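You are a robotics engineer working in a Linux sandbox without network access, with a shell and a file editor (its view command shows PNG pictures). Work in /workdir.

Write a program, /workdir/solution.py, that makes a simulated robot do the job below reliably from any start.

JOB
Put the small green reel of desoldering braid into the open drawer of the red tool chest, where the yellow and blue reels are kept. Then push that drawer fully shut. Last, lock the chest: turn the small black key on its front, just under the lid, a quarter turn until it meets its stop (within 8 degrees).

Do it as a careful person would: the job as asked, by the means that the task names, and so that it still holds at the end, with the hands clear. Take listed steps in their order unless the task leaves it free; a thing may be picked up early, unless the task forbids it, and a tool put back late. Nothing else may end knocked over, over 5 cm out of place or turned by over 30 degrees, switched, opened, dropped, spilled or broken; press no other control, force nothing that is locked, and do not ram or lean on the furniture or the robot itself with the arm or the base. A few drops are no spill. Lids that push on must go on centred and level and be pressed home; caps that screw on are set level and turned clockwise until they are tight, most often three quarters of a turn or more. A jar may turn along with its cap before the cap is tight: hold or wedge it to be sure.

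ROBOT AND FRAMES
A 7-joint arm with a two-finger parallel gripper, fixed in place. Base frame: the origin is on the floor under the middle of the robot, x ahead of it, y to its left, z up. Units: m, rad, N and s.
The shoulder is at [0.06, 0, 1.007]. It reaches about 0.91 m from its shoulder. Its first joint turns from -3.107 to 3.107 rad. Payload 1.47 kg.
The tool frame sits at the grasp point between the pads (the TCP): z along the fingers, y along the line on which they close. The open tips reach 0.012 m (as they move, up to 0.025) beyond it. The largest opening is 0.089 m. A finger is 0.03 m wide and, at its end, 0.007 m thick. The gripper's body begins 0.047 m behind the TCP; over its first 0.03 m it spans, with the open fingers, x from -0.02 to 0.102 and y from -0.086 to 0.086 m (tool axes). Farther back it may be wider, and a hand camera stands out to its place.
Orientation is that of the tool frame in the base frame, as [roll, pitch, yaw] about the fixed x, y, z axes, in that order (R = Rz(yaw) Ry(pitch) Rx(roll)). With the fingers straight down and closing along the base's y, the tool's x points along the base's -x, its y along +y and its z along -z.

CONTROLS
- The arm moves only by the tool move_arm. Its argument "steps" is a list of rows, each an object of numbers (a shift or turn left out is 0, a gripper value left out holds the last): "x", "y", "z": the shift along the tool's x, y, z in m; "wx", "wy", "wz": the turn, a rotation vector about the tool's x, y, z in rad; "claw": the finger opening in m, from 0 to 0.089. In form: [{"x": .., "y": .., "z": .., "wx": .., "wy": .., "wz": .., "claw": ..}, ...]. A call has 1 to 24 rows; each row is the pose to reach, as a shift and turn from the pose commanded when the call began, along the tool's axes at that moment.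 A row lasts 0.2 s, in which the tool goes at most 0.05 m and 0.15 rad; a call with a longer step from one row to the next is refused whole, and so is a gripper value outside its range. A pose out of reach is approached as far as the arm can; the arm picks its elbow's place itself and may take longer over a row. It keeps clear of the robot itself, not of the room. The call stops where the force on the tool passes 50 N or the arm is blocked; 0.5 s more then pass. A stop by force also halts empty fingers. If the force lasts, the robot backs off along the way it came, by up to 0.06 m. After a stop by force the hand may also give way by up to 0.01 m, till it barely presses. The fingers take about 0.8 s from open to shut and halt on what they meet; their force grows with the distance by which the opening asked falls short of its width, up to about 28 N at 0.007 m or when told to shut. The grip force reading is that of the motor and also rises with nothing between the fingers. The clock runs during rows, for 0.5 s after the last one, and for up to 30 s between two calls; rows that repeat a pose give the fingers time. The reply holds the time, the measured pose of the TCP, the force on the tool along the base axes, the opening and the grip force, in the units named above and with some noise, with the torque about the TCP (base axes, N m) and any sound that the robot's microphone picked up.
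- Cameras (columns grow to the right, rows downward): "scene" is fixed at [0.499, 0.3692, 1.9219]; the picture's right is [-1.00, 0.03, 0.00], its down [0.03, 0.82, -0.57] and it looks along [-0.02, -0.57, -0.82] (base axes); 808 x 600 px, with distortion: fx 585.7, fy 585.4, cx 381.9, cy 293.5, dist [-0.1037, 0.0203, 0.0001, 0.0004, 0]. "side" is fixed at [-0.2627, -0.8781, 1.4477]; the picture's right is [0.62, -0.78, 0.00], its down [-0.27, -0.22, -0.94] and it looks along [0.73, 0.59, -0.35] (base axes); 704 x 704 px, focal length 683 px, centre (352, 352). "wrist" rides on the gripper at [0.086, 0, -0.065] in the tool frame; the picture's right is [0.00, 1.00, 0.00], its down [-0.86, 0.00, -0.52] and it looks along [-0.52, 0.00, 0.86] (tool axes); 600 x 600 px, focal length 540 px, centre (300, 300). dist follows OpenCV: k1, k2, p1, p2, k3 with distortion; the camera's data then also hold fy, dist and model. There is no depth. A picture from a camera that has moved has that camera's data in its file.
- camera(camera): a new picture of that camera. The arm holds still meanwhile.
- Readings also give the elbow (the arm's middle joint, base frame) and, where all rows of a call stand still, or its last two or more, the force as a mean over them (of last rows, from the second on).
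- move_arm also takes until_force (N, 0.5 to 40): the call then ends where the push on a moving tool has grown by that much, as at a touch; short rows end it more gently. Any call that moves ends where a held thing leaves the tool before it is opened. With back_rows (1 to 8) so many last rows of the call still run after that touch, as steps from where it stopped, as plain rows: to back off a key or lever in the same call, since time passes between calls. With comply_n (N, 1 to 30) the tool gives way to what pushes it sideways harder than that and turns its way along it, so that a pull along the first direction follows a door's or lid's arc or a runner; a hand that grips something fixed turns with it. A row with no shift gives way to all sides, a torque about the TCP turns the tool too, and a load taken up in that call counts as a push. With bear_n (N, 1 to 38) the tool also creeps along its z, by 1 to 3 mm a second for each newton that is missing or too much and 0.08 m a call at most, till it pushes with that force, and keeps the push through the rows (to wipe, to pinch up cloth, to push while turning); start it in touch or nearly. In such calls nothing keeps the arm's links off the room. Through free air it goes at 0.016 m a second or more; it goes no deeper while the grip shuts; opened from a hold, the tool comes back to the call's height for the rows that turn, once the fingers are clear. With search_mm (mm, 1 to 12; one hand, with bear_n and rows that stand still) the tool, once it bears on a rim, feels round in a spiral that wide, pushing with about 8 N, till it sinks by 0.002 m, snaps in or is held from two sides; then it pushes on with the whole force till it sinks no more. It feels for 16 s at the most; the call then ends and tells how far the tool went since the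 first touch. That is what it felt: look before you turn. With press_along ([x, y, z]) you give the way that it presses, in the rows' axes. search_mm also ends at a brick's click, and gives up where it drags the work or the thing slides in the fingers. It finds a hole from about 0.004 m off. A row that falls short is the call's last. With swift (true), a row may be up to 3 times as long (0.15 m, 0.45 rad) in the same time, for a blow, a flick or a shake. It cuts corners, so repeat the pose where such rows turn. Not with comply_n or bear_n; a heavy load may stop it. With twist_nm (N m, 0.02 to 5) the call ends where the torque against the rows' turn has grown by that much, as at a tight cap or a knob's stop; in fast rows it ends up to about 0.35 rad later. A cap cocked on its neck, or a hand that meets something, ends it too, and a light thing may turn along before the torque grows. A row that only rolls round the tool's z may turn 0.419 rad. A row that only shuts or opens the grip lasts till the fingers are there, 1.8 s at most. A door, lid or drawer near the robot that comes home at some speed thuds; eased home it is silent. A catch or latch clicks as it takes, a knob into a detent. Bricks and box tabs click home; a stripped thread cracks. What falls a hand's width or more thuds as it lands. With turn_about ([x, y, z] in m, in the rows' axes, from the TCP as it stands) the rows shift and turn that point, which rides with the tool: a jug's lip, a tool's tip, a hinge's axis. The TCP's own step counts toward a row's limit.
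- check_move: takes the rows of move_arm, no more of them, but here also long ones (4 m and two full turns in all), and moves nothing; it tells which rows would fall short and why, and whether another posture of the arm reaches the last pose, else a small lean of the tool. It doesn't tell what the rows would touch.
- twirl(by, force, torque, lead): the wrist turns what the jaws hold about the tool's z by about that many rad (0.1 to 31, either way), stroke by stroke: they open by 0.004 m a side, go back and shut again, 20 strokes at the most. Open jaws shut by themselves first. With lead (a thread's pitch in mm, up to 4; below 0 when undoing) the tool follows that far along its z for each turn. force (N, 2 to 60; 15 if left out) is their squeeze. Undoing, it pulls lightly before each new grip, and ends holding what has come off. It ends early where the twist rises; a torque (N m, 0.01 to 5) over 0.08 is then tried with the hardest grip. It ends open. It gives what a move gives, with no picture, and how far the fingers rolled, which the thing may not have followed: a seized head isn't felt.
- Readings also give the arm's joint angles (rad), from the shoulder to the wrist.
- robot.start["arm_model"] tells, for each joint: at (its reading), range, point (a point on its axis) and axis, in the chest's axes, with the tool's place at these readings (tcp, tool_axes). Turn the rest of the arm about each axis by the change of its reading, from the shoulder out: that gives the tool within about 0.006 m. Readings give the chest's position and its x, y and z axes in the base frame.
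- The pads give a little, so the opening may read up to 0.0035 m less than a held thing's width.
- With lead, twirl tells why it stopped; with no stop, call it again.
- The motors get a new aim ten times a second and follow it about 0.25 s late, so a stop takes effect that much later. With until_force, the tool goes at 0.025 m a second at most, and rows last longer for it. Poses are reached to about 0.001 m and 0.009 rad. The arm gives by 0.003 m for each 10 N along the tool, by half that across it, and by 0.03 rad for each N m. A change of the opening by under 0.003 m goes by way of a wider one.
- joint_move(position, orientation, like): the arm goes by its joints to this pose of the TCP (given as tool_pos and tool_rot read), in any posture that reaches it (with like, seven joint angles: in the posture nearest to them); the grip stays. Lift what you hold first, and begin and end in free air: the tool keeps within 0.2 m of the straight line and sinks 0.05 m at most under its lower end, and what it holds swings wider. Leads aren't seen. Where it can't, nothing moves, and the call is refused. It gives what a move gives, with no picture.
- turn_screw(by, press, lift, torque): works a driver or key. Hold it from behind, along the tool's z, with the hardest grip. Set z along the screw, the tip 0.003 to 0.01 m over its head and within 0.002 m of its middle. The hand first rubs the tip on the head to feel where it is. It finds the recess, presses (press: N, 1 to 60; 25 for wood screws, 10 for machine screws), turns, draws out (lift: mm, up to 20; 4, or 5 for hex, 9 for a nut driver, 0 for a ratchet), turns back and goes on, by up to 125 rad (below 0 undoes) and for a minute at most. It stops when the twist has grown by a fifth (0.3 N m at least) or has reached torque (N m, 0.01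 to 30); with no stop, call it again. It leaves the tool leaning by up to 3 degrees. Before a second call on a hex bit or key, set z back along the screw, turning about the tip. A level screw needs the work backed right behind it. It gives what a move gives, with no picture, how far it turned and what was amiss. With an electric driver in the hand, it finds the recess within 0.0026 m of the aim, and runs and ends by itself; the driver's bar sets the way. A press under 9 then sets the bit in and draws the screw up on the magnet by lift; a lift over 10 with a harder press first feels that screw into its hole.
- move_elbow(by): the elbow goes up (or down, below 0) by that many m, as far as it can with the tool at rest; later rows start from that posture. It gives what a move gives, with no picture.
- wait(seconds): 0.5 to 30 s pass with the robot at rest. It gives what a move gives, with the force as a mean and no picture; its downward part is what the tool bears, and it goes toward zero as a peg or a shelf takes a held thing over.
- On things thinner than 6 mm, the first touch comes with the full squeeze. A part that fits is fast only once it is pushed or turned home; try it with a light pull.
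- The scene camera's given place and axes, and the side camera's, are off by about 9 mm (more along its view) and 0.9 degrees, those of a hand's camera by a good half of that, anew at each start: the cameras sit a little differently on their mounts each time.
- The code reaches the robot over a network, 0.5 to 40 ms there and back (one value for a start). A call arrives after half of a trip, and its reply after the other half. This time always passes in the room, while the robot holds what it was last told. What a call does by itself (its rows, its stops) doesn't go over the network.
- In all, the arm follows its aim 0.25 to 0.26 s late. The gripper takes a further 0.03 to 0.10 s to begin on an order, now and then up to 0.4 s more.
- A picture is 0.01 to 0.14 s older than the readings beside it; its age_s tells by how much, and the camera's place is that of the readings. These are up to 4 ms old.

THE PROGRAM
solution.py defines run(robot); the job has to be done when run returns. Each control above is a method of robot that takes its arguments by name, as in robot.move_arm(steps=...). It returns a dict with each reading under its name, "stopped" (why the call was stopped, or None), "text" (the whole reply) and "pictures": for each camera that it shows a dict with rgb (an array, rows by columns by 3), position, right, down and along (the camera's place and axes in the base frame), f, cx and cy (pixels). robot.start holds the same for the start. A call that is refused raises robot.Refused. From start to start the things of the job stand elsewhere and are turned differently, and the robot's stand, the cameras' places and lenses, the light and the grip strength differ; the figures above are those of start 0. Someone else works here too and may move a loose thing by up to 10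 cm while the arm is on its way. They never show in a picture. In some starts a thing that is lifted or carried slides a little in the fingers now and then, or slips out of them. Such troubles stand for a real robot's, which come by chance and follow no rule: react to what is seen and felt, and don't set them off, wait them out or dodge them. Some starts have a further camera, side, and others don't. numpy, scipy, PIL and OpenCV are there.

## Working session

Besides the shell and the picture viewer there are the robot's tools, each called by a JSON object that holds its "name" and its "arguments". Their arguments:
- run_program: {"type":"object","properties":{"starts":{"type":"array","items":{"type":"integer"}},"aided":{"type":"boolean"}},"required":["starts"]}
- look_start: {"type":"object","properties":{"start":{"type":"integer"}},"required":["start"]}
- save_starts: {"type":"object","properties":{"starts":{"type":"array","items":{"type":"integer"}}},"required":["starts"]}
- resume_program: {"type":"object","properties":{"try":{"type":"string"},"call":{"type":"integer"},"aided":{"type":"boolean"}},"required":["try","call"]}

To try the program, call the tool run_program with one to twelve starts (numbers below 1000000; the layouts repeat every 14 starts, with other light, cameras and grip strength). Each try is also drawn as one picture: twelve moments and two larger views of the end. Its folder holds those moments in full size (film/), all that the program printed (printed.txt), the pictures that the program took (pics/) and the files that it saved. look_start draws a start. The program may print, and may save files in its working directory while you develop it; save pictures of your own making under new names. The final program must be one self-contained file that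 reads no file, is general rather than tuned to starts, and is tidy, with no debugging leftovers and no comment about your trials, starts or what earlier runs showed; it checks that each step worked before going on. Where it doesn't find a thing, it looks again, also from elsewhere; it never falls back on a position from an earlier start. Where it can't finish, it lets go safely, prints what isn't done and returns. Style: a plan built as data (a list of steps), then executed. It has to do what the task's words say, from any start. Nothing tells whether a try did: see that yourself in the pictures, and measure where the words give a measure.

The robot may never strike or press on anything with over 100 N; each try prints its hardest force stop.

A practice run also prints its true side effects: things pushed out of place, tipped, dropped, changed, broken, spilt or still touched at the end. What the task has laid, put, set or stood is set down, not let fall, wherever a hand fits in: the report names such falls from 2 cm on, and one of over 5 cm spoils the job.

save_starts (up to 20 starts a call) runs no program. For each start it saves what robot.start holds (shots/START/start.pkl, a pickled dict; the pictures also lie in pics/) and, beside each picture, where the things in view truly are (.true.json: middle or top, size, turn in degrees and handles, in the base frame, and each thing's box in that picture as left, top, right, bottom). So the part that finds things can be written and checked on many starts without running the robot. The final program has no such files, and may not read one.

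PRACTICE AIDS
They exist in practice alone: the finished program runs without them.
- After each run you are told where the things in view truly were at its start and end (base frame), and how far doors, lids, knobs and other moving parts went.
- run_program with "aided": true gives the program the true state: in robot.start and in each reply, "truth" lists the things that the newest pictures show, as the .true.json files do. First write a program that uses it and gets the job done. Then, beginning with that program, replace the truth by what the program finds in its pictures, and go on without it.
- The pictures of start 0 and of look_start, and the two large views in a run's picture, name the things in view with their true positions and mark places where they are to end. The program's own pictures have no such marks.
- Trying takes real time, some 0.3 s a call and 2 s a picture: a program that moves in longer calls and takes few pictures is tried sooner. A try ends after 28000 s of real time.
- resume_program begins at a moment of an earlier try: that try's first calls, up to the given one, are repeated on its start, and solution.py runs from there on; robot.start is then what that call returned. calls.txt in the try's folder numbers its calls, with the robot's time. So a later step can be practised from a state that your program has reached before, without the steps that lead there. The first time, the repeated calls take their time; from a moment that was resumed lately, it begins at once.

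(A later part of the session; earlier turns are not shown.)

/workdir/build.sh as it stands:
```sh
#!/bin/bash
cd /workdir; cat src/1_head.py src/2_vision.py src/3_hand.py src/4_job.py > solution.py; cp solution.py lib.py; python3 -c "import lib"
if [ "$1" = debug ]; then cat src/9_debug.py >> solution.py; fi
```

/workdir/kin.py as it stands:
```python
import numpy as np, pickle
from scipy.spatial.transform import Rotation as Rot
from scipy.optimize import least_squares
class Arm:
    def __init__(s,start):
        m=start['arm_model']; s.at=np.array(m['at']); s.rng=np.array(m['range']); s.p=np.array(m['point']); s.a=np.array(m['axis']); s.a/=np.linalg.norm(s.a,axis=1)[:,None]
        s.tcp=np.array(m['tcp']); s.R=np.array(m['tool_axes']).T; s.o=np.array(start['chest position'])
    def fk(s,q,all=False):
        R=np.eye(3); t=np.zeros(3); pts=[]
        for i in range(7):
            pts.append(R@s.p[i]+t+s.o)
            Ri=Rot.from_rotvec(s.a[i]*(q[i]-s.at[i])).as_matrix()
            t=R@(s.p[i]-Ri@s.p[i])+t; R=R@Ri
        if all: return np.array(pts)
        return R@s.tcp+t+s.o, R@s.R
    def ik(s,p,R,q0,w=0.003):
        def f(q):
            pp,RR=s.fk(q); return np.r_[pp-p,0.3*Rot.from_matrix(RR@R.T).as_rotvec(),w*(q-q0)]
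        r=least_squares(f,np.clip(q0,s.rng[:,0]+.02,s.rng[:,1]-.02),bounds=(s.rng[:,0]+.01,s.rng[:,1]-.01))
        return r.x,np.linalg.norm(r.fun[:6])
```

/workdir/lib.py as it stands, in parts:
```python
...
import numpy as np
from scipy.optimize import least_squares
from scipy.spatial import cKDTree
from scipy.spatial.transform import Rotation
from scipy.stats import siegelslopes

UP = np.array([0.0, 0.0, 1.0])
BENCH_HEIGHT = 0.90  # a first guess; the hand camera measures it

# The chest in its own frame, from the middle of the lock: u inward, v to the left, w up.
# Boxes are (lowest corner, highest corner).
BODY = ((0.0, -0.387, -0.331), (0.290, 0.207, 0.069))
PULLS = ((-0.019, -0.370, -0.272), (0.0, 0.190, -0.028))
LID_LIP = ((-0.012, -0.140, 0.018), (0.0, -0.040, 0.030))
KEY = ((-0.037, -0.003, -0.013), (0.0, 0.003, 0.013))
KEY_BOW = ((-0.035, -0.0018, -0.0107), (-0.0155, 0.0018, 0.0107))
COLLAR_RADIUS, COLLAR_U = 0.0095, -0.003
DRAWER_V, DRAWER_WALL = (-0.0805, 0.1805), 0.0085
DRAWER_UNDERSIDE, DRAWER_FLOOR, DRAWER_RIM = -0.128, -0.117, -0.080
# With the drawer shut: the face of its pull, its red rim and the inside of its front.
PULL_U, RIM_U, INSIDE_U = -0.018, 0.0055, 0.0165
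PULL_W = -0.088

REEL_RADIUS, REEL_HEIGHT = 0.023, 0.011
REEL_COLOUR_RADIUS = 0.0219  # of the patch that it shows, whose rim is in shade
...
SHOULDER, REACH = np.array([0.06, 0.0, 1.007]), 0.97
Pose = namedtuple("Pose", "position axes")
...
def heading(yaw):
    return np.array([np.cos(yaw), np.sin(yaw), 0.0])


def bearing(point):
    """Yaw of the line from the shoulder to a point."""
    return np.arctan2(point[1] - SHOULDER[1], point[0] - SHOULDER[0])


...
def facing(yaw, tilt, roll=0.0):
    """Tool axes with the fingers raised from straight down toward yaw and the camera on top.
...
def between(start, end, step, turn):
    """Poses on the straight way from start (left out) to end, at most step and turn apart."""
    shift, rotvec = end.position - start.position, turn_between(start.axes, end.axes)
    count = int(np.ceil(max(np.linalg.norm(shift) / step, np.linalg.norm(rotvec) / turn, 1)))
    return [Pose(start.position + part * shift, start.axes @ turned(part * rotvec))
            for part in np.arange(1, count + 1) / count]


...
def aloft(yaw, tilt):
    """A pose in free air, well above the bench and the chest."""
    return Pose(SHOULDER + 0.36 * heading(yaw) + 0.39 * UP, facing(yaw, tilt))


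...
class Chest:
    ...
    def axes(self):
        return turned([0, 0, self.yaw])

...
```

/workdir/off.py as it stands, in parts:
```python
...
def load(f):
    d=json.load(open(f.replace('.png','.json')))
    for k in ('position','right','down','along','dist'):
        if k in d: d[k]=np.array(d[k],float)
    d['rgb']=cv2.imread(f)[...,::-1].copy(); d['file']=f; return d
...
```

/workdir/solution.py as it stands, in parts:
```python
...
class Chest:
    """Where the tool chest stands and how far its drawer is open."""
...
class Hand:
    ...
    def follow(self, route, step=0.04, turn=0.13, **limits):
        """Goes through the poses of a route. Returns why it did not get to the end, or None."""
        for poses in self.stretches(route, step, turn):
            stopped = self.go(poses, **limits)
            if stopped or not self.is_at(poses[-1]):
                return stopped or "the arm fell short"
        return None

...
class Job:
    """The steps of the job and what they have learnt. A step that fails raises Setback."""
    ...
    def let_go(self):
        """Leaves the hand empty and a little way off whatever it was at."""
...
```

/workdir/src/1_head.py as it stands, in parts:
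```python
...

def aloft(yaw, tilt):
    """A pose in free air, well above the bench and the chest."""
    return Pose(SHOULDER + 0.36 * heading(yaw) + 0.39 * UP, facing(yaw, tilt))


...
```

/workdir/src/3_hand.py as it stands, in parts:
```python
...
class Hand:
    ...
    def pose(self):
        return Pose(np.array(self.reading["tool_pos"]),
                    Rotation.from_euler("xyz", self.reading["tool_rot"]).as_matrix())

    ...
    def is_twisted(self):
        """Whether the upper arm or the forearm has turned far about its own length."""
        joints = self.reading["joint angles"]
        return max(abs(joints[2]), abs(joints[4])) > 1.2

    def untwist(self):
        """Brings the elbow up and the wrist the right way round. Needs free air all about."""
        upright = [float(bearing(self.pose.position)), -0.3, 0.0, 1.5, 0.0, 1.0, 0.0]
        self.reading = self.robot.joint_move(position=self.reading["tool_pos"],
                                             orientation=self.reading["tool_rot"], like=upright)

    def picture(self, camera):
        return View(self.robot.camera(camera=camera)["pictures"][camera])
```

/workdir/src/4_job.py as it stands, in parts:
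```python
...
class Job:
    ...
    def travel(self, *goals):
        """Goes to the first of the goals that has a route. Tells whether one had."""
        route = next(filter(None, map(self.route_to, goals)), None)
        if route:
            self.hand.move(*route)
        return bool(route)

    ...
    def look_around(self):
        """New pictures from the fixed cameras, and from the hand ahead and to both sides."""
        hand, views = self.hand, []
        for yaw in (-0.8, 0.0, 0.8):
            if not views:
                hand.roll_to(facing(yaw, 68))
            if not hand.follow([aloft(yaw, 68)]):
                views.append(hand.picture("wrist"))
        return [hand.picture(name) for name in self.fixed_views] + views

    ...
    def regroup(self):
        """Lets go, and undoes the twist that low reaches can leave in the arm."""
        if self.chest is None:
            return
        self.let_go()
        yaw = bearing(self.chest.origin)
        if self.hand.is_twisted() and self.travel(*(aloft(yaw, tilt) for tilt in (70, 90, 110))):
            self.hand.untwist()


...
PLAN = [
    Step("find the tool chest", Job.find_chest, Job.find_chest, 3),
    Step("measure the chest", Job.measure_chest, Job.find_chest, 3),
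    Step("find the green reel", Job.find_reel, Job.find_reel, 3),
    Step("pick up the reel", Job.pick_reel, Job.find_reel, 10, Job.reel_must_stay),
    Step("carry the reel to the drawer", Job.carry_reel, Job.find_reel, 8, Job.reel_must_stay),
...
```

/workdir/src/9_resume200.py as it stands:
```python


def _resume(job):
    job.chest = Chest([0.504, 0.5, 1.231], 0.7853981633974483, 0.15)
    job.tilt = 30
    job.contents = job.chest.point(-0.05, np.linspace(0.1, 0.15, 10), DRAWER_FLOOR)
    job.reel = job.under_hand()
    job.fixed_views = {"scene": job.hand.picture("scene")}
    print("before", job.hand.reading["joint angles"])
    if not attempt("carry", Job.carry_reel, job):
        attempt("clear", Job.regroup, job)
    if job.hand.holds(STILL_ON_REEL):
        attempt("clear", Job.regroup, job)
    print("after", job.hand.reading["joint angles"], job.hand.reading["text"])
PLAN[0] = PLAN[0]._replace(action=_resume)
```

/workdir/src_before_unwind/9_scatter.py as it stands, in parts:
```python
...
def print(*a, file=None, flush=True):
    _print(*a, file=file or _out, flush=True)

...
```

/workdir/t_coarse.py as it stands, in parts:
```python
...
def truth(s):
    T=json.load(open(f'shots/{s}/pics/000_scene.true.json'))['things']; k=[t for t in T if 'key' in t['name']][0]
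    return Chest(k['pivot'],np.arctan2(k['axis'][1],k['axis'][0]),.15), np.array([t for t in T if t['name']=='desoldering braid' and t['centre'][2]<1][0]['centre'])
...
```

```bash
cd /workdir; cut -c1-420 runs/025_start200/log.txt | head -60
```

```text
1 camera {'camera': 'scene'} picture<_resume<attempt<<module> 
2 check_move {'steps': 1} reaches<route_to<carry_reel<attempt 
3 check_move {'steps': 3} reaches<carry_reel<attempt<_resume row 2, 3 (row 2: joint 6 at its end (1 is at the shoulder); short by 0.015 m and 0.0 rad; another posture of the arm reaches the last pose)
4 check_move {'steps': 1} reaches<route_to<lay_reel_aside<let_go 
5 move_arm {'steps': 5} go<follow<lay_reel_aside<let_go {'clock': 274.7, 'tool_pos': [0.5497, 0.2547, 0.9684], 'wrist_force': [-0.4, 0.3, 0.5], 'grip_width': 0.0439, 'grasp_force': 27.9, 'joint angles': [-2.285, -0.435, 2.438, 1.604, -2.412, -0.843, 2.222]}
6 move_arm {'steps': 24, 'until_force': 2.5} go<feel<lay_reel_aside<let_go {'clock': 279.7, 'tool_pos': [0.5498, 0.2538, 0.9281], 'wrist_force': [-0.5, 0.4, 0.3], 'grip_width': 0.0439, 'grasp_force': 27.5, 'stopped': "stopped in row 22: the force on the tool changed by as much as was asked; the commanded pose now lies on the row's line, as far along as the tool got", 'joint angles': [-2.302, -0.459, 2.454, 1.7, -2.32
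7 move_arm {'steps': 1} grip<lay_reel_aside<let_go<regroup {'clock': 280.7, 'tool_pos': [0.5498, 0.2538, 0.928], 'wrist_force': [-0.4, 1.1, -0.4], 'grip_width': 0.0535, 'grasp_force': 0.1, 'joint angles': [-2.302, -0.459, 2.454, 1.698, -2.32, -0.759, 2.105]}
8 move_arm {'steps': 5} go<follow<let_go<regroup {'clock': 282.2, 'tool_pos': [0.5362, 0.2412, 0.9756], 'wrist_force': [-0.5, 0.2, 0.8], 'grip_width': 0.0535, 'grasp_force': 0.1, 'joint angles': [-2.21, -0.379, 2.344, 1.684, -2.398, -0.843, 2.18]}
9 check_move {'steps': 1} reaches<route_to<travel<regroup 
10 move_arm {'steps': 15} go<follow<move<travel {'clock': 286.4, 'tool_pos': [0.3007, 0.2708, 1.3956], 'wrist_force': [0.6, 0.3, -0.6], 'grip_width': 0.0535, 'grasp_force': 0.1, 'joint angles': [-0.644, -0.637, 0.377, 1.538, -1.913, -1.37, 2.353]}
11 joint_move {'position': [0.3007, 0.2708, 1.3956], 'orientation': [-3.14, -1.22, 0.843], 'like': [0.8441769071730367, -0.3, 0.0, 1.5, 0.0, 1.0, 0.0]} untwist<regroup<attempt<_resume {'clock': 287.6, 'tool_pos': [0.3007, 0.2706, 1.3957], 'wrist_force': [-0.1, 0.0, 0.1], 'grip_width': 0.0535, 'grasp_force': 0.0, 'joint angles': [-0.309, -0.56, 0.309, 1.506, -2.159, -1.203, 2.468]}
12 check_move {'steps': 1} reaches<route_to<travel<measure_chest row 1 (row 1: joint 6 at its end (1 is at the shoulder); short by 0.045 m and 0.157 rad; another posture of the arm reaches the last pose)
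13 check_move {'steps': 2} reaches<route_to<travel<measure_chest row 1, 2 (row 1: joint 6 at its end (1 is at the shoulder); short by 0.015 m and 0.122 rad; another posture of the arm reaches the last pose)
14 check_move {'steps': 2} reaches<route_to<travel<measure_chest row 2 (row 2: joint 6 at its end (1 is at the shoulder); short by 0.083 m and 0.157 rad; another posture of the arm reaches the last pose)
15 check_move {'steps': 2} reaches<route_to<travel<measure_chest row 1, 2 (row 1: joint 5 at its end (1 is at the shoulder); short by 0.093 m and 0.209 rad; another posture of the arm reaches the last pose)
16 check_move {'steps': 3} reaches<route_to<travel<measure_chest row 2, 3 (row 2: joint 6, 7 at its end (1 is at the shoulder); short by 0.04 m and 0.087 rad; another posture of the arm reaches the last pose)
17 check_move {'steps': 1} reaches<route_to<travel<measure_chest row 1 (row 1: the arm is stretched; short by 0.099 m and 0.384 rad; another posture of the arm reaches the last pose)
18 check_move {'steps': 2} reaches<route_to<travel<measure_chest row 1, 2 (row 1: joint 6 at its end (1 is at the shoulder); short by 0.025 m and 0.297 rad; another posture of the arm reaches the last pose)
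19 check_move {'steps': 2} reaches<route_to<travel<measure_chest row 2 (row 2: joint 5 at its end (1 is at the shoulder); short by 0.155 m and 0.384 rad; another posture of the arm reaches the last pose)
20 check_move {'steps': 2} reaches<route_to<travel<measure_chest row 1, 2 (row 1: joint 5 at its end (1 is at the shoulder); short by 0.138 m and 0.384 rad; another posture of the arm reaches the last pose)
21 check_move {'steps': 3} reaches<route_to<travel<measure_chest row 2, 3 (row 2: joint 5, 7 at its end (1 is at the shoulder); short by 0.101 m and 0.297 rad; another posture of the arm reaches the last pose)
22 check_move {'steps': 1} reaches<route_to<travel<measure_chest row 1 (row 1: the arm is stretched; short by 0.018 m and 0.14 rad; another posture of the arm reaches the last pose)
23 check_move {'steps': 2} reaches<route_to<travel<measure_chest row 2 (row 2: joint 5 at its end (1 is at the shoulder); short by 0.028 m and 0.122 rad; another posture of the arm reaches the last pose)
24 check_move {'steps': 2} reaches<route_to<travel<measure_chest row 1, 2 (row 1: joint 5 at its end (1 is at the shoulder); short by 0.048 m and 0.122 rad; another posture of the arm reaches the last pose)
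25 check_move {'steps': 3} reaches<route_to<travel<measure_chest row 2, 3 (row 2: the arm is stretched; short by 0.01 m and 0.157 rad; another posture of the arm reaches the last pose)
26 check_move {'steps': 1} reaches<route_to<travel<measure_chest row 1 (row 1: the arm is stretched; short by 0.051 m and 0.367 rad; another posture of the arm reaches the last pose)
27 check_move {'steps': 2} reaches<route_to<travel<measure_chest row 1, 2 (row 1: the arm is stretched; short by 0.031 m and 0.332 rad; another posture of the arm reaches the last pose)
28 check_move {'steps': 2} reaches<route_to<travel<measure_chest row 1, 2 (row 1: joint 5 at its end (1 is at the shoulder); short by 0.103 m and 0.349 rad; another posture of the arm reaches the last pose)
29 check_move {'steps': 2} reaches<route_to<travel<measure_chest row 2 (row 2: the arm is stretched; short by 0.073 m and 0.349 rad; another posture of the arm reaches the last pose)
30 check_move {'steps': 3} reaches<route_to<travel<measure_chest row 2, 3 (row 2: joint 5, 6 at its end (1 is at the shoulder); short by 0.054 m and 0.314 rad; another posture of the arm reaches the last pose)
31 check_move {'steps': 1} reaches<route_to<travel<measure_chest row 1 (row 1: joint 6, 7 at its end (1 is at the shoulder); short by 0.06 m and 0.157 rad; another posture of the arm reaches the last pose)
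32 check_move {'steps': 2} reaches<route_to<travel<measure_chest row 1, 2 (row 1: joint 6, 7 at its end (1 is at the shoulder); short by 0.048 m and 0.14 rad; another posture of the arm reaches the last pose)
33 check_move {'steps': 2} reaches<route_to<travel<measure_chest row 2 (row 2: joint 6, 7 at its end (1 is at the shoulder); short by 0.097 m and 0.14 rad; another posture of the arm reaches the last pose)
34 check_move {'steps': 2} reaches<route_to<travel<measure_chest row 1, 2 (row 1: joint 5 at its end (1 is at the shoulder); short by 0.063 m and 0.157 rad; another posture of the arm reaches the last pose)
35 check_move {'steps': 3} reaches<route_to<travel<measure_chest row 2, 3 (row 2: joint 6, 7 at its end (1 is at the shoulder); short by 0.078 m and 0.122 rad; another posture of the arm reaches the last pose)
36 check_move {'steps': 1} reaches<route_to<travel<measure_chest row 1 (row 1: joint 6 at its end (1 is at the shoulder); short by 0.107 m and 0.367 rad; another posture of the arm reaches the last pose)
37 check_move {'steps': 2} reaches<route_to<travel<measure_chest row 1, 2 (row 1: joint 6, 7 at its end (1 is at the shoulder); short by 0.076 m and 0.314 rad; another posture of the arm reaches the last pose)
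38 check_move {'steps': 2} reaches<route_to<travel<measure_chest row 2 (row 2: joint 6 at its end (1 is at the shoulder); short by 0.174 m and 0.332 rad; another posture of the arm reaches the last pose)
39 check_move {'steps': 2} reaches<route_to<travel<measure_chest row 1, 2 (row 1: joint 5 at its end (1 is at the shoulder); short by 0.121 m and 0.384 rad; another posture of the arm reaches the last pose)
40 check_move {'steps': 3} reaches<route_to<travel<measure_chest row 2, 3 (row 2: joint 7 at its end (1 is at the shoulder); short by 0.161 m and 0.314 rad; another posture of the arm reaches the last pose)
41 check_move {'steps': 1} reaches<route_to<travel<regroup 
42 move_arm {'steps': 3} go<follow<move<travel {'clock': 290.1, 'tool_pos': [0.2989, 0.2699, 1.3967], 'wrist_force': [0.5, 1.0, 1.0], 'grip_width': 0.0535, 'grasp_force': 0.1, 'joint angles': [-0.311, -0.565, 0.307, 1.504, -2.159, -1.208, 2.471]}
43 joint_move {'position': [0.2989, 0.2699, 1.3967], 'orientation': [-3.14, -1.22, 0.843], 'like': [0.8462506123062783, -0.3, 0.0, 1.5, 0.0, 1.0, 0.0]} untwist<regroup<attempt<<module> {'clock': 290.8, 'tool_pos': [0.2989, 0.27, 1.3967], 'wrist_force': [-0.1, 0.1, 0.8], 'grip_width': 0.0535, 'grasp_force': 0.0, 'joint angles': [-0.311, -0.564, 0.307, 1.504, -2.159, -1.208, 2.471]}
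```

```bash
cd /workdir && cat > t_flip.py <<'E'
import pickle,numpy as np
from kin import Arm
from lib import *
np.set_printoptions(precision=2,suppress=True,linewidth=150)
A=Arm(pickle.load(open('shots/0/start.pkl','rb')))
def dev(q0,q1):
    P=np.array([A.fk(q0+(q1-q0)*t)[0] for t in np.linspace(0,1,41)])
    a,b=P[0],P[-1]; d=b-a
    t=np.clip((P-a)@d/max(d@d,1e-9),0,1)
    return np.linalg.norm(P-a-t[:,None]*d,axis=1).max(), min(a[2],b[2])-P[:,2].min()
if __name__=='__main__':
    yaw=0.844
    for q in ([-0.644, -0.637, 0.377, 1.538, -1.913, -1.37, 2.353],[-0.309, -0.56, 0.309, 1.506, -2.159, -1.203, 2.468]):
        q=np.array(q)
        for t0 in (70,90,110,130):
            q0=q.copy()
            for t in np.arange(70,t0+1,5):
                p=aloft(yaw,t); q0,e=A.ik(p.position,p.axes,q0)
            for t1 in (70,90,110,130):
                p=aloft(yaw,t1); q1,e=A.ik(p.position,p.axes,np.array([yaw,-.3,0,1.5,0,1,0]))
                print(t0,t1,q0,q1,np.round(dev(q0,q1),3))
E
python3 t_flip.py
```

```text
70 70 [-0.64 -0.64  0.37  1.54 -1.91 -1.37  2.35] [ 0.84 -0.91  0.    2.16  0.    0.67 -0.  ] [0.25 0.  ]
70 90 [-0.64 -0.64  0.37  1.54 -1.91 -1.37  2.35] [ 0.84 -1.01 -0.    2.47 -0.    0.1  -0.  ] [0.21 0.  ]
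70 110 [-0.64 -0.64  0.37  1.54 -1.91 -1.37  2.35] [ 0.84 -0.9  -0.    2.66 -0.   -0.54 -0.  ] [0.18 0.  ]
70 130 [-0.64 -0.64  0.37  1.54 -1.91 -1.37  2.35] [ 0.84 -0.58  0.    2.66 -0.   -1.21  0.  ] [0.16 0.  ]
90 70 [-0.5  -0.86  0.24  2.06 -1.54 -1.15  1.96] [ 0.84 -0.91  0.    2.16  0.    0.67 -0.  ] [0.19 0.  ]
90 90 [-0.5  -0.86  0.24  2.06 -1.54 -1.15  1.96] [ 0.84 -1.01 -0.    2.47 -0.    0.1  -0.  ] [0.15 0.  ]
90 110 [-0.5  -0.86  0.24  2.06 -1.54 -1.15  1.96] [ 0.84 -0.9  -0.    2.66 -0.   -0.54 -0.  ] [0.12 0.  ]
90 130 [-0.5  -0.86  0.24  2.06 -1.54 -1.15  1.96] [ 0.84 -0.58  0.    2.66 -0.   -1.21  0.  ] [0.11 0.  ]
110 70 [-0.53 -1.01  0.35  2.46 -0.93 -1.15  1.51] [ 0.84 -0.91  0.    2.16  0.    0.67 -0.  ] [0.14 0.  ]
110 90 [-0.53 -1.01  0.35  2.46 -0.93 -1.15  1.51] [ 0.84 -1.01 -0.    2.47 -0.    0.1  -0.  ] [0.11 0.  ]
110 110 [-0.53 -1.01  0.35  2.46 -0.93 -1.15  1.51] [ 0.84 -0.9  -0.    2.66 -0.   -0.54 -0.  ] [0.09 0.  ]
110 130 [-0.53 -1.01  0.35  2.46 -0.93 -1.15  1.51] [ 0.84 -0.58  0.    2.66 -0.   -1.21  0.  ] [0.09 0.  ]
130 70 [-0.68 -1.06  0.68  2.62 -0.24 -1.35  1.27] [ 0.84 -0.91  0.    2.16  0.    0.67 -0.  ] [0.11 0.  ]
130 90 [-0.68 -1.06  0.68  2.62 -0.24 -1.35  1.27] [ 0.84 -1.01 -0.    2.47 -0.    0.1  -0.  ] [0.09 0.  ]
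130 110 [-0.68 -1.06  0.68  2.62 -0.24 -1.35  1.27] [ 0.84 -0.9  -0.    2.66 -0.   -0.54 -0.  ] [0.09 0.  ]
130 130 [-0.68 -1.06  0.68  2.62 -0.24 -1.35  1.27] [ 0.84 -0.58  0.    2.66 -0.   -1.21  0.  ] [0.09 0.  ]
70 70 [-0.31 -0.57  0.3   1.51 -2.16 -1.2   2.47] [ 0.84 -0.91  0.    2.16  0.    0.67 -0.  ] [0.23 0.  ]
70 90 [-0.31 -0.57  0.3   1.51 -2.16 -1.2   2.47] [ 0.84 -1.01 -0.    2.47 -0.    0.1  -0.  ] [0.2 0. ]
70 110 [-0.31 -0.57  0.3   1.51 -2.16 -1.2   2.47] [ 0.84 -0.9  -0.    2.66 -0.   -0.54 -0.  ] [0.18 0.  ]
70 130 [-0.31 -0.57  0.3   1.51 -2.16 -1.2   2.47] [ 0.84 -0.58  0.    2.66 -0.   -1.21  0.  ] [0.17 0.  ]
90 70 [-0.06 -0.8   0.12  2.05 -1.78 -0.84  2.  ] [ 0.84 -0.91  0.    2.16  0.    0.67 -0.  ] [0.16 0.  ]
90 90 [-0.06 -0.8   0.12  2.05 -1.78 -0.84  2.  ] [ 0.84 -1.01 -0.    2.47 -0.    0.1  -0.  ] [0.12 0.  ]
90 110 [-0.06 -0.8   0.12  2.05 -1.78 -0.84  2.  ] [ 0.84 -0.9  -0.    2.66 -0.   -0.54 -0.  ] [0.1 0. ]
90 130 [-0.06 -0.8   0.12  2.05 -1.78 -0.84  2.  ] [ 0.84 -0.58  0.    2.66 -0.   -1.21  0.  ] [0.1 0. ]
110 70 [-0.17 -0.93  0.24  2.51 -0.91 -0.93  1.26] [ 0.84 -0.91  0.    2.16  0.    0.67 -0.  ] [0.1 0. ]
110 90 [-0.17 -0.93  0.24  2.51 -0.91 -0.93  1.26] [ 0.84 -1.01 -0.    2.47 -0.    0.1  -0.  ] [0.07 0.  ]
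110 110 [-0.17 -0.93  0.24  2.51 -0.91 -0.93  1.26] [ 0.84 -0.9  -0.    2.66 -0.   -0.54 -0.  ] [0.05 0.  ]
110 130 [-0.17 -0.93  0.24  2.51 -0.91 -0.93  1.26] [ 0.84 -0.58  0.    2.66 -0.   -1.21  0.  ] [0.05 0.  ]
130 70 [-0.4  -0.88  0.63  2.64 -0.21 -1.3   0.95] [ 0.84 -0.91  0.    2.16  0.    0.67 -0.  ] [0.08 0.  ]
130 90 [-0.4  -0.88  0.63  2.64 -0.21 -1.3   0.95] [ 0.84 -1.01 -0.    2.47 -0.    0.1  -0.  ] [0.06 0.  ]
130 110 [-0.4  -0.88  0.63  2.64 -0.21 -1.3   0.95] [ 0.84 -0.9  -0.    2.66 -0.   -0.54 -0.  ] [0.05 0.  ]
130 130 [-0.4  -0.88  0.63  2.64 -0.21 -1.3   0.95] [ 0.84 -0.58  0.    2.66 -0.   -1.21  0.  ] [0.06 0.  ]
```

```bash
cd /workdir && cat > t_flip2.py <<'E'
import re,glob,sys
from t_flip import *
from t_coarse import truth
from multiprocessing import Pool
S=[]
for f in sorted(glob.glob('runs/02[34]*/log.txt')):
    s=int(f.split('start')[1].split('/')[0]); c,_=truth(s%14)
    for l in open(f):
        m=re.search(r"'joint angles': (\[[^]]*\])",l)
        if m and 'grip<find_reel' in l:
            q=np.array(eval(m[1]))
            if max(abs(q[2]),abs(q[4]))>1.2: S.append((bearing(c.origin),q))
S=S[::3]
def one(a):
    (yaw,q),(out,up,tilt)=a
    g=Pose(SHOULDER+out*heading(yaw)+up*UP,facing(yaw,tilt))
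    p0=Pose(*A.fk(q)); 
    for p in between(p0,g,0.04,0.13): q,e=A.ik(p.position,p.axes,q,w=0.01)
    q1,_=A.ik(g.position,g.axes,np.array([yaw,-.3,0,1.5,0,.3,0]))
    return np.r_[e,dev(q,q1),q1[1],q1[3],q1[5]]
with Pool(4) as P:
    print(len(S))
    for cfg in [(0.36,.39,100),(0.45,.45,90),(0.45,.45,110),(0.45,.45,125),(0.40,.50,110),(0.40,.50,125)]:
        r=np.array(P.map(one,[(s,cfg) for s in S]))
        print(cfg,'unreached',(r[:,0]>.004).sum(),'dev',np.sort(r[:,1])[-8:],'sink',r[:,2].max().round(3),'j2,j4,j6',r[0,3:])
E
timeout 550 python3 t_flip2.py
```

```text
21
(0.36, 0.39, 100) unreached 1 dev [0.403 0.404 0.409 0.471 0.5   0.502 0.564 0.573] sink 0.54 j2,j4,j6 [-0.982  2.587 -0.208]
(0.45, 0.45, 90) unreached 1 dev [0.286 0.291 0.31  0.311 0.395 0.403 0.434 0.464] sink 0.41 j2,j4,j6 [-0.634  2.118  0.086]
(0.45, 0.45, 110) unreached 0 dev [0.334 0.337 0.34  0.348 0.409 0.451 0.49  0.537] sink 0.47 j2,j4,j6 [-0.543  2.291 -0.525]
(0.45, 0.45, 125) unreached 0 dev [0.233 0.32  0.321 0.325 0.343 0.488 0.554 0.599] sink 0.505 j2,j4,j6 [-0.368  2.293 -0.965]
(0.4, 0.5, 110) unreached 2 dev [0.373 0.375 0.383 0.42  0.432 0.433 0.521 0.553] sink 0.477 j2,j4,j6 [-0.692  2.241 -0.327]
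(0.4, 0.5, 125) unreached 0 dev [0.349 0.377 0.379 0.381 0.392 0.508 0.578 0.612] sink 0.521 j2,j4,j6 [-0.552  2.291 -0.779]
```

```bash
cd /workdir && python3 - <<'E'
def sub(path, old, new):
    s=open(path).read(); assert s.count(old)==1, (path, old, s.count(old)); open(path,'w').write(s.replace(old,new))
sub('src/1_head.py','''def aloft(yaw, tilt):
    """A pose in free air, well above the bench and the chest."""
    return Pose(SHOULDER + 0.36 * heading(yaw) + 0.39 * UP, facing(yaw, tilt))
''','''def aloft(yaw, out, up, tilt):
    """A pose in free air, so far out from the shoulder and above it."""
    return Pose(SHOULDER + out * heading(yaw) + up * UP, facing(yaw, tilt))
''')
sub('src/4_job.py','aloft(yaw, 68)','aloft(yaw, 0.36, 0.39, 68)')
sub('src/4_job.py','''        yaw = bearing(self.chest.origin)
        if self.hand.is_twisted() and self.travel(*(aloft(yaw, tilt) for tilt in (70, 90, 110))):
''','''        rests = [aloft(bearing(self.chest.origin), 0.45, 0.45, tilt) for tilt in (95, 110, 80)]
        if self.hand.is_twisted() and self.travel(*rests):
''')
sub('src/3_hand.py','''        upright = [float(bearing(self.pose.position)), -0.3, 0.0, 1.5, 0.0, 1.0, 0.0]
        self.reading = self.robot.joint_move(position=self.reading["tool_pos"],
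                                             orientation=self.reading["tool_rot"], like=upright)
''','''        self.reading = now = self.robot.move_elbow(by=0.3)
        self.reading = self.robot.joint_move(position=now["tool_pos"], orientation=now["tool_rot"],
                                             like=[*now["joint angles"][:4], 0.0, 0.0, 0.0])
''')
for s in (200,204):
    t=open(f'src/9_resume{s}.py').read().replace("PLAN[0] = PLAN[0]._replace(action=_resume)","PLAN[0] = PLAN[0]._replace(action=_resume, again_from=_resume)\nPLAN[1] = PLAN[1]._replace(again_from=_resume, tries=1)").replace(', job.hand.reading["text"]','')
    open(f'src/9_resume{s}.py','w').write(t)
E
./build.sh debug && cat src/9_resume200.py >> solution.py
```

```text
(no output)
```

{"name": "resume_program", "arguments": {"try": "024_start200", "call": 247}}

```text
start 200: the program ran to its end; ended at 295 s after 47 calls; force stops 0; side effects: wick was dropped, not set down; desoldering braid was let fall 25 cm into its place; picture: runs/026_start200/film.png
truly, at the start (base frame, m): desoldering braid middle [0.808, -0.198, 0.905], turned 75.0 degrees; inside of the tool chest braid drawer top [0.462, 0.529, 1.114], turned -45.0 degrees; tool chest braid drawer middle [0.441, 0.509, 1.122], slid to 0.15 (shut 0.0, open 0.212); tool chest lock key middle [0.492, 0.488, 1.231], turned to 0.0 degrees (shut 0.0, open 90.0)
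truly, at the end (base frame, m): desoldering braid middle [0.551, 0.255, 0.905], turned 71.0 degrees; inside of the tool chest braid drawer top [0.462, 0.529, 1.114], turned -45.0 degrees; tool chest braid drawer middle [0.441, 0.509, 1.122], slid to 0.15 (shut 0.0, open 0.212); tool chest lock key middle [0.492, 0.488, 1.231], turned to 0.0 degrees (shut 0.0, open 90.0); desoldering braid middle [0.429, 0.496, 1.119], turned -35.0 degrees; desoldering braid middle [0.368, 0.552, 1.119], turned -51.0 degrees; tool chest lid middle [0.669, 0.538, 1.29], turned to -0.0 degrees (shut 0.0, open 95.0); desoldering braid middle [0.494, 0.566, 1.119], turned -39.0 degrees; tool chest tweezers drawer middle [0.547, 0.615, 1.171], slid to 0.0 (shut 0.0, open 0.212); flux pen middle [0.704, 0.371, 1.171], turned -40.0 degrees; desoldering braid middle [0.434, 0.625, 1.119], turned -46.0 degrees
truly, parts that move: tool chest braid drawer slides from 0 (shut) to 212 (open) mm: 150 at the start, 150 to 150 on the way, 150 at the end; tool chest lock key turns from 0 (shut) to 90 (open) degrees: 0 at the start, 0 to 0 on the way, 0 at the end; tool chest spools drawer slides from 0 (shut) to 212 (open) mm: 0 at the start, 0 to 0 on the way, 0 at the end; tool chest boards drawer slides from 0 (shut) to 212 (open) mm: 0 at the start, 0 to 0 on the way, 0 at the end; tool chest drivers drawer slides from 0 (shut) to 212 (open) mm: 0 at the start, 0 to 0 on the way, 0 at the end; tool chest stubs drawer slides from 0 (shut) to 212 (open) mm: 0 at the start, 0 to 0 on the way, 0 at the end; tool chest flux drawer slides from 0 (shut) to 212 (open) mm: 0 at the start, 0 to 0 on the way, 0 at the end; tool chest lid turns from 0 (shut) to 95 (open) degrees: -0 at the start, -0 to -0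 on the way, -0 at the end
before [-2.368, -0.44, 2.51, 1.588, -2.34, -0.962, 1.92]
Could not carry: the arm has no way to the drawer.
after [-0.023, -0.524, 0.276, 1.765, -1.728, -0.616, 1.986]
Could not measure the chest: the lock is not in sight.
Not done: measure the chest; find the green reel; pick up the reel; carry the reel to the drawer; set the reel down there; see that the reel lies in the drawer; push the drawer shut; take hold of the key; turn the key to its stop; let go of the key; stand clear
```

```bash
cd /workdir && grep -vE "^[0-9]+ check_move" runs/026_start200/log.txt | sed -E "s/'wrist_force.*'joint angles'/ q/" | cut -c1-420 | sed -n 5,20p
```

```text
8 move_arm {'steps': 5} go<follow<let_go<regroup {'clock': 282.3, 'tool_pos': [0.5363, 0.241, 0.9751],  q: [-2.213, -0.38, 2.346, 1.682, -2.398, -0.845, 2.183]}
11 move_arm {'steps': 18} go<follow<move<travel {'clock': 287.1, 'tool_pos': [0.359, 0.3371, 1.4544],  q: [-0.613, -0.665, 0.499, 1.768, -1.424, -0.946, 1.979]}
12 move_elbow {'by': 0.3} untwist<regroup<attempt<_resume {'clock': 288.8, 'tool_pos': [0.3595, 0.3373, 1.4543],  q: [0.328, -0.483, 0.106, 1.726, -1.998, -0.464, 2.131]}
13 joint_move {'position': [0.3595, 0.3373, 1.4543], 'orientation': [0.063, -1.482, -2.354], 'like': [0.328, -0.483, 0.106, 1.726, 0.0, 0.0, 0.0]} untwist<regroup<attempt<_resume {'clock': 289.9, 'tool_pos': [0.3596, 0.3379, 1.4543],  q: [-0.023, -0.524, 0.276, 1.765, -1.728, -0.616, 1.986]}
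45 move_arm {'steps': 3} go<follow<move<travel {'clock': 292.4, 'tool_pos': [0.359, 0.3363, 1.4566],  q: [-0.019, -0.525, 0.271, 1.765, -1.723, -0.616, 1.988]}
46 move_elbow {'by': 0.3} untwist<regroup<attempt<<module> {'clock': 293.6, 'tool_pos': [0.3592, 0.3365, 1.4565],  q: [0.372, -0.48, 0.087, 1.712, -2.054, -0.449, 2.182]}
47 joint_move {'position': [0.3592, 0.3365, 1.4565], 'orientation': [-0.019, -1.478, -2.274], 'like': [0.372, -0.48, 0.087, 1.712, 0.0, 0.0, 0.0]} untwist<regroup<attempt<<module> {'clock': 294.8, 'tool_pos': [0.3591, 0.3363, 1.4563],  q: [-0.019, -0.525, 0.271, 1.763, -1.726, -0.616, 1.99]}
```

```bash
cd /workdir && cat > src/9_jm.py <<'E'

def run(robot):
    job = Job(robot); hand = job.hand
    job.chest = Chest([0.504, 0.5, 1.231], 0.785398, 0.15); job.tilt = 30
    job.let_go()
    yaw = bearing(job.chest.origin)
    job.travel(aloft(yaw, 0.45, 0.45, 95))
    q = lambda: np.round(hand.reading["joint angles"], 2)
    def jm(pose, like):
        try:
            hand.reading = robot.joint_move(position=[float(x) for x in pose.position], orientation=[float(x) for x in Rotation.from_matrix(pose.axes).as_euler("xyz")], like=[float(x) for x in like])
            print("   ->", q(), [l for l in hand.reading["text"].split("\n") if not l.startswith(("clock","tool_","wrist_","grip_","grasp_","joint a","elbow","chest"))])
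        except robot.Refused as e:
            print("   refused", e)
    flipped = q()
    print("start", flipped)
    for tilt, like in [(80, [yaw,-.63,0,1.95,0,.4,0]), (70, [yaw,-.6,0,1.8,0,.7,0]), (110, [yaw,-.54,0,2.29,0,-.52,0]), (125, [yaw,-.37,0,2.29,0,-.96,0]), (90, [yaw,-.63,0,2.12,0,.09,0]), (55, [yaw,-.5,0,1.5,0,1.1,0])]:
        print(tilt, like)
        jm(aloft(yaw, 0.45, 0.45, tilt), like)
        if abs(q()[4]) < 1.2:
            print("   back"); jm(aloft(yaw, 0.45, 0.45, 95), flipped)
        else:
            hand.follow([aloft(yaw, 0.45, 0.45, 95)]); print("   rows back", q())
E
./build.sh && cat src/9_jm.py >> solution.py
```

```text
(no output)
```

{"name": "resume_program", "arguments": {"try": "024_start200", "call": 247}}

```text
start 200: the program ran to its end; ended at 316 s after 20 calls; force stops 0; side effects: wick was dropped, not set down; desoldering braid was let fall 25 cm into its place; picture: runs/027_start200/film.png
truly, at the start (base frame, m): desoldering braid middle [0.808, -0.198, 0.905], turned 75.0 degrees; inside of the tool chest braid drawer top [0.462, 0.529, 1.114], turned -45.0 degrees; tool chest braid drawer middle [0.441, 0.509, 1.122], slid to 0.15 (shut 0.0, open 0.212); tool chest lock key middle [0.492, 0.488, 1.231], turned to 0.0 degrees (shut 0.0, open 90.0)
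truly, at the end (base frame, m): desoldering braid middle [0.551, 0.255, 0.905], turned 71.0 degrees; inside of the tool chest braid drawer top [0.462, 0.529, 1.114], turned -45.0 degrees; tool chest braid drawer middle [0.441, 0.509, 1.122], slid to 0.15 (shut 0.0, open 0.212); tool chest lock key middle [0.492, 0.488, 1.231], turned to 0.0 degrees (shut 0.0, open 90.0); desoldering braid middle [0.429, 0.496, 1.119], turned -35.0 degrees; desoldering braid middle [0.368, 0.552, 1.119], turned -51.0 degrees; tool chest lid middle [0.669, 0.538, 1.29], turned to -0.0 degrees (shut 0.0, open 95.0); desoldering braid middle [0.494, 0.566, 1.119], turned -39.0 degrees; tool chest tweezers drawer middle [0.547, 0.615, 1.171], slid to 0.0 (shut 0.0, open 0.212); flux pen middle [0.704, 0.371, 1.171], turned -40.0 degrees
truly, parts that move: tool chest braid drawer slides from 0 (shut) to 212 (open) mm: 150 at the start, 150 to 150 on the way, 150 at the end; tool chest lock key turns from 0 (shut) to 90 (open) degrees: 0 at the start, 0 to 0 on the way, 0 at the end; tool chest spools drawer slides from 0 (shut) to 212 (open) mm: 0 at the start, 0 to 0 on the way, 0 at the end; tool chest boards drawer slides from 0 (shut) to 212 (open) mm: 0 at the start, 0 to 0 on the way, 0 at the end; tool chest drivers drawer slides from 0 (shut) to 212 (open) mm: 0 at the start, 0 to 0 on the way, 0 at the end; tool chest stubs drawer slides from 0 (shut) to 212 (open) mm: 0 at the start, 0 to 0 on the way, 0 at the end; tool chest flux drawer slides from 0 (shut) to 212 (open) mm: 0 at the start, 0 to 0 on the way, 0 at the end; tool chest lid turns from 0 (shut) to 95 (open) degrees: -0 at the start, -0 to -0 on the way, -0 at the end
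start [-0.58 -0.65  0.49  1.76 -1.46 -0.92  2.  ]
80 [np.float64(0.8446507570608807), -0.63, 0, 1.95, 0, 0.4, 0]
   -> [ 0.83 -0.61  0.01  1.97  0.01  0.39 -0.01] []
   back
   -> [-0.52 -0.63  0.47  1.76 -1.48 -0.89  1.99] []
70 [np.float64(0.8446507570608807), -0.6, 0, 1.8, 0, 0.7, 0]
   -> [ 0.84 -0.54  0.    1.78  0.    0.68 -0.  ] []
   back
   -> [-0.52 -0.63  0.47  1.75 -1.49 -0.88  2.  ] []
110 [np.float64(0.8446507570608807), -0.54, 0, 2.29, 0, -0.52, 0]
   -> [ 0.22 -0.7   0.45  1.99  2.45  0.23 -2.1 ] []
   rows back [ 1.55 -0.5  -0.2   1.74  1.86 -0.54 -2.06]
125 [np.float64(0.8446507570608807), -0.37, 0, 2.29, 0, -0.96, 0]
   refused it found no way there; nothing moved
   rows back [ 1.55 -0.5  -0.2   1.73  1.87 -0.54 -2.07]
90 [np.float64(0.8446507570608807), -0.63, 0, 2.12, 0, 0.09, 0]
   -> [ 2.2  -0.56 -0.49  1.59  1.7  -0.9  -2.19] []
   rows back [ 2.11 -0.6  -0.44  1.76  1.53 -0.83 -1.98]
55 [np.float64(0.8446507570608807), -0.5, 0, 1.5, 0, 1.1, 0]
   -> [ 0.96 -0.36 -0.07  1.41 -0.06  1.13  0.03] []
   back
   -> [ 0.6  -0.46  0.02  1.62 -2.5  -0.38  2.57] []
```

```bash
cd /workdir && python3 - <<'E'
s=open('t_flip2.py').read()
a=s.index('def one(a)')
s=s[:a]+'''from scipy.optimize import least_squares
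def elbow_up(g,q):
    for _ in range(25):
        def f(x):
            pp,RR=A.fk(x); return np.r_[pp-g.position,0.3*Rotation.from_matrix(RR@g.axes.T).as_rotvec(),0.01*(x-q),0.02*(1.4-A.fk(x,True)[3][2])]
        q=least_squares(f,np.clip(q,A.rng[:,0]+.02,A.rng[:,1]-.02),bounds=(A.rng[:,0]+.01,A.rng[:,1]-.01),max_nfev=5).x
    return q
def one(a):
    (yaw,q),(out,up,tilt,t1)=a
    g=aloft(yaw,out,up,tilt)
    p0=Pose(*A.fk(q)); 
    for p in between(p0,g,0.04,0.13): q,e=A.ik(p.position,p.axes,q,w=0.01)
    g1=aloft(yaw,out,up,t1)
    q1,_=A.ik(g1.position,g1.axes,np.array([yaw,-.3,0,1.5,0,.5,0]))
    d0=dev(q,q1); q=elbow_up(g,q)
    return np.r_[e,d0,dev(q,q1),q1[1],q1[3],q1[5],q]
with Pool(4) as P:
    print(len(S))
    for cfg in [(0.45,.45,95,78),(0.5,.55,100,82),(0.52,.58,105,85)]:
        r=np.array(P.map(one,[(s,cfg) for s in S]))
        print(cfg,'unreached',(r[:,0]>.004).sum(),'ok plain',((r[:,1]<.2)&(r[:,2]<.05)).sum(),'ok elbow',((r[:,3]<.2)&(r[:,4]<.05)).sum(),'j2,j4,j6',r[0,5:8])
        print(r[r[:,3]>.17][:,[3,4,8,9,10,11,12,13,14]].round(2))
'''
open('t_flip2.py','w').write(s)
E
timeout 570 python3 t_flip2.py
```

```text
21
(0.45, 0.45, 95, 78) unreached 1 ok plain 11 ok elbow 11 j2,j4,j6 [-0.599  1.935  0.445]
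[[ 0.38  0.33 -1.98  0.64  2.83  2.07 -1.08  0.05  0.89]
 [ 0.29  0.19 -2.21  0.44  3.04  1.57 -3.04 -0.35  3.01]
 [ 0.43  0.38 -3.04  0.87  2.57  2.02 -1.64  0.53  1.1 ]
 [ 0.38  0.34 -2.97  0.63  2.99  2.14 -0.57 -0.04  0.49]
 [ 0.42  0.37 -3.04  0.83  2.59  2.01 -1.6   0.46  1.1 ]
 [ 0.29  0.17  1.24  0.56 -2.78  1.76 -1.64 -0.71  1.99]
 [ 0.3   0.15  0.97  0.62 -2.68  1.76 -1.5  -0.86  1.99]
 [ 0.31  0.14  0.84  0.66 -2.65  1.75 -1.44 -0.94  2.  ]
 [ 0.3   0.15  0.94  0.63 -2.67  1.76 -1.49 -0.88  1.99]
 [ 0.3   0.15  1.74  0.62 -2.69  1.76 -1.51 -0.85  1.98]]
(0.5, 0.55, 100, 82) unreached 6 ok plain 12 ok elbow 15 j2,j4,j6 [-0.291  1.432  0.57 ]
[[ 0.2   0.    2.49 -0.33 -0.97  1.02  1.81 -0.77 -2.44]
 [ 0.24  0.18 -1.7   0.4   2.64  1.65 -0.93  0.12  0.72]
 [ 0.18  0.   -0.83 -0.26  0.99  1.   -1.99 -0.69  2.51]
 [ 0.27  0.21 -3.02  0.52  2.43  1.6  -1.35  0.32  0.93]
 [ 0.24  0.18 -2.77  0.36  2.86  1.71 -0.54  0.04  0.44]
 [ 0.26  0.2  -3.04  0.49  2.46  1.61 -1.27  0.27  0.9 ]
 [ 0.18  0.   -2.5  -0.25  0.99  0.99 -2.03 -0.68  2.52]
 [ 0.19  0.    0.41  0.37 -2.19  1.03 -1.71 -0.81  2.42]
 [ 0.21  0.    0.28  0.44 -2.22  1.03 -1.54 -0.9   2.41]
 [ 0.19  0.    0.38  0.38 -2.19  1.03 -1.67 -0.83  2.42]
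 [ 0.19  0.    1.17  0.37 -2.18  1.03 -1.71 -0.81  2.42]]
(0.52, 0.58, 105, 85) unreached 1 ok plain 14 ok elbow 14 j2,j4,j6 [-0.176  1.262  0.571]
[[ 0.24  0.    2.9  -0.33 -1.3   0.81  1.74 -0.73 -2.51]
 [ 0.2   0.   -2.06 -0.12  2.78  0.63 -2.93 -0.57  3.04]
 [ 0.21  0.   -1.36 -0.26  1.44  0.79 -1.93 -0.67  2.56]
 [ 0.2   0.15 -2.85  0.44  2.26  1.45 -1.45  0.26  1.  ]
 [ 0.17  0.12 -3.04  0.34  2.35  1.47 -1.21  0.12  0.92]
 [ 0.22  0.   -3.04 -0.27  1.42  0.79 -1.91 -0.67  2.55]
 [ 0.17  0.    0.06  0.34 -1.87  0.82 -1.69 -0.75  2.5 ]
 [ 0.19  0.   -0.01  0.41 -1.99  0.82 -1.51 -0.83  2.5 ]
 [ 0.18  0.    0.05  0.36 -1.9   0.82 -1.65 -0.76  2.5 ]
 [ 0.18  0.    0.82  0.35 -1.88  0.82 -1.67 -0.76  2.5 ]]
```

View /workdir/start0/pics/000_side.png

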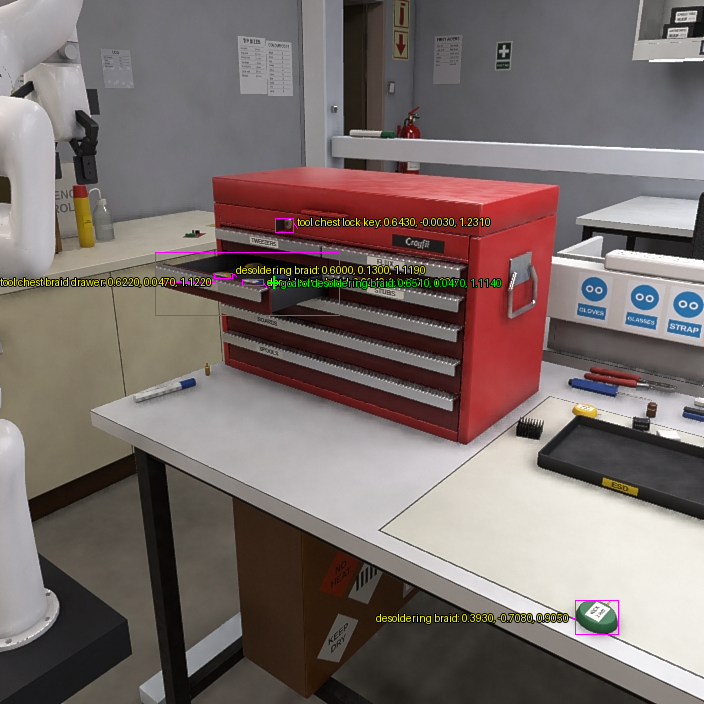

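```bash
cd /workdir && python3 - <<'E'
def sub(path, old, new):
    s=open(path).read(); assert s.count(old)==1, (path, old, s.count(old)); open(path,'w').write(s.replace(old,new))
sub('src/4_job.py','''        rests = [aloft(bearing(self.chest.origin), 0.45, 0.45, tilt) for tilt in (95, 110, 80)]
        if self.hand.is_twisted() and self.travel(*rests):
            self.hand.untwist()
''','''        # With the fingers in line with the forearm, the wrist turns over in little room.
        *in_line, bent = (aloft(bearing(self.chest.origin), 0.45, 0.45, tilt)
                          for tilt in (95, 110, 78))
        if self.hand.is_twisted() and self.travel(*in_line):
            self.hand.untwist_to(bent)
''')
s=open('src/3_hand.py').read()
a=s.index("    def untwist(self):"); b=s.index("    def picture(")
s=s[:a]+'''    def untwist_to(self, pose):
        """Goes to a pose with the elbow up and the wrist the right way round. Needs free air."""
        self.reading = self.robot.joint_move(
            position=pose.position.tolist(),
            orientation=Rotation.from_matrix(pose.axes).as_euler("xyz").tolist(),
            like=[float(bearing(pose.position)), -0.6, 0.0, 1.9, 0.0, 0.45, 0.0])

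'''+s[b:]
open('src/3_hand.py','w').write(s)
E
./build.sh debug && cat src/9_scatter.py >> solution.py
```

```text
(no output)
```

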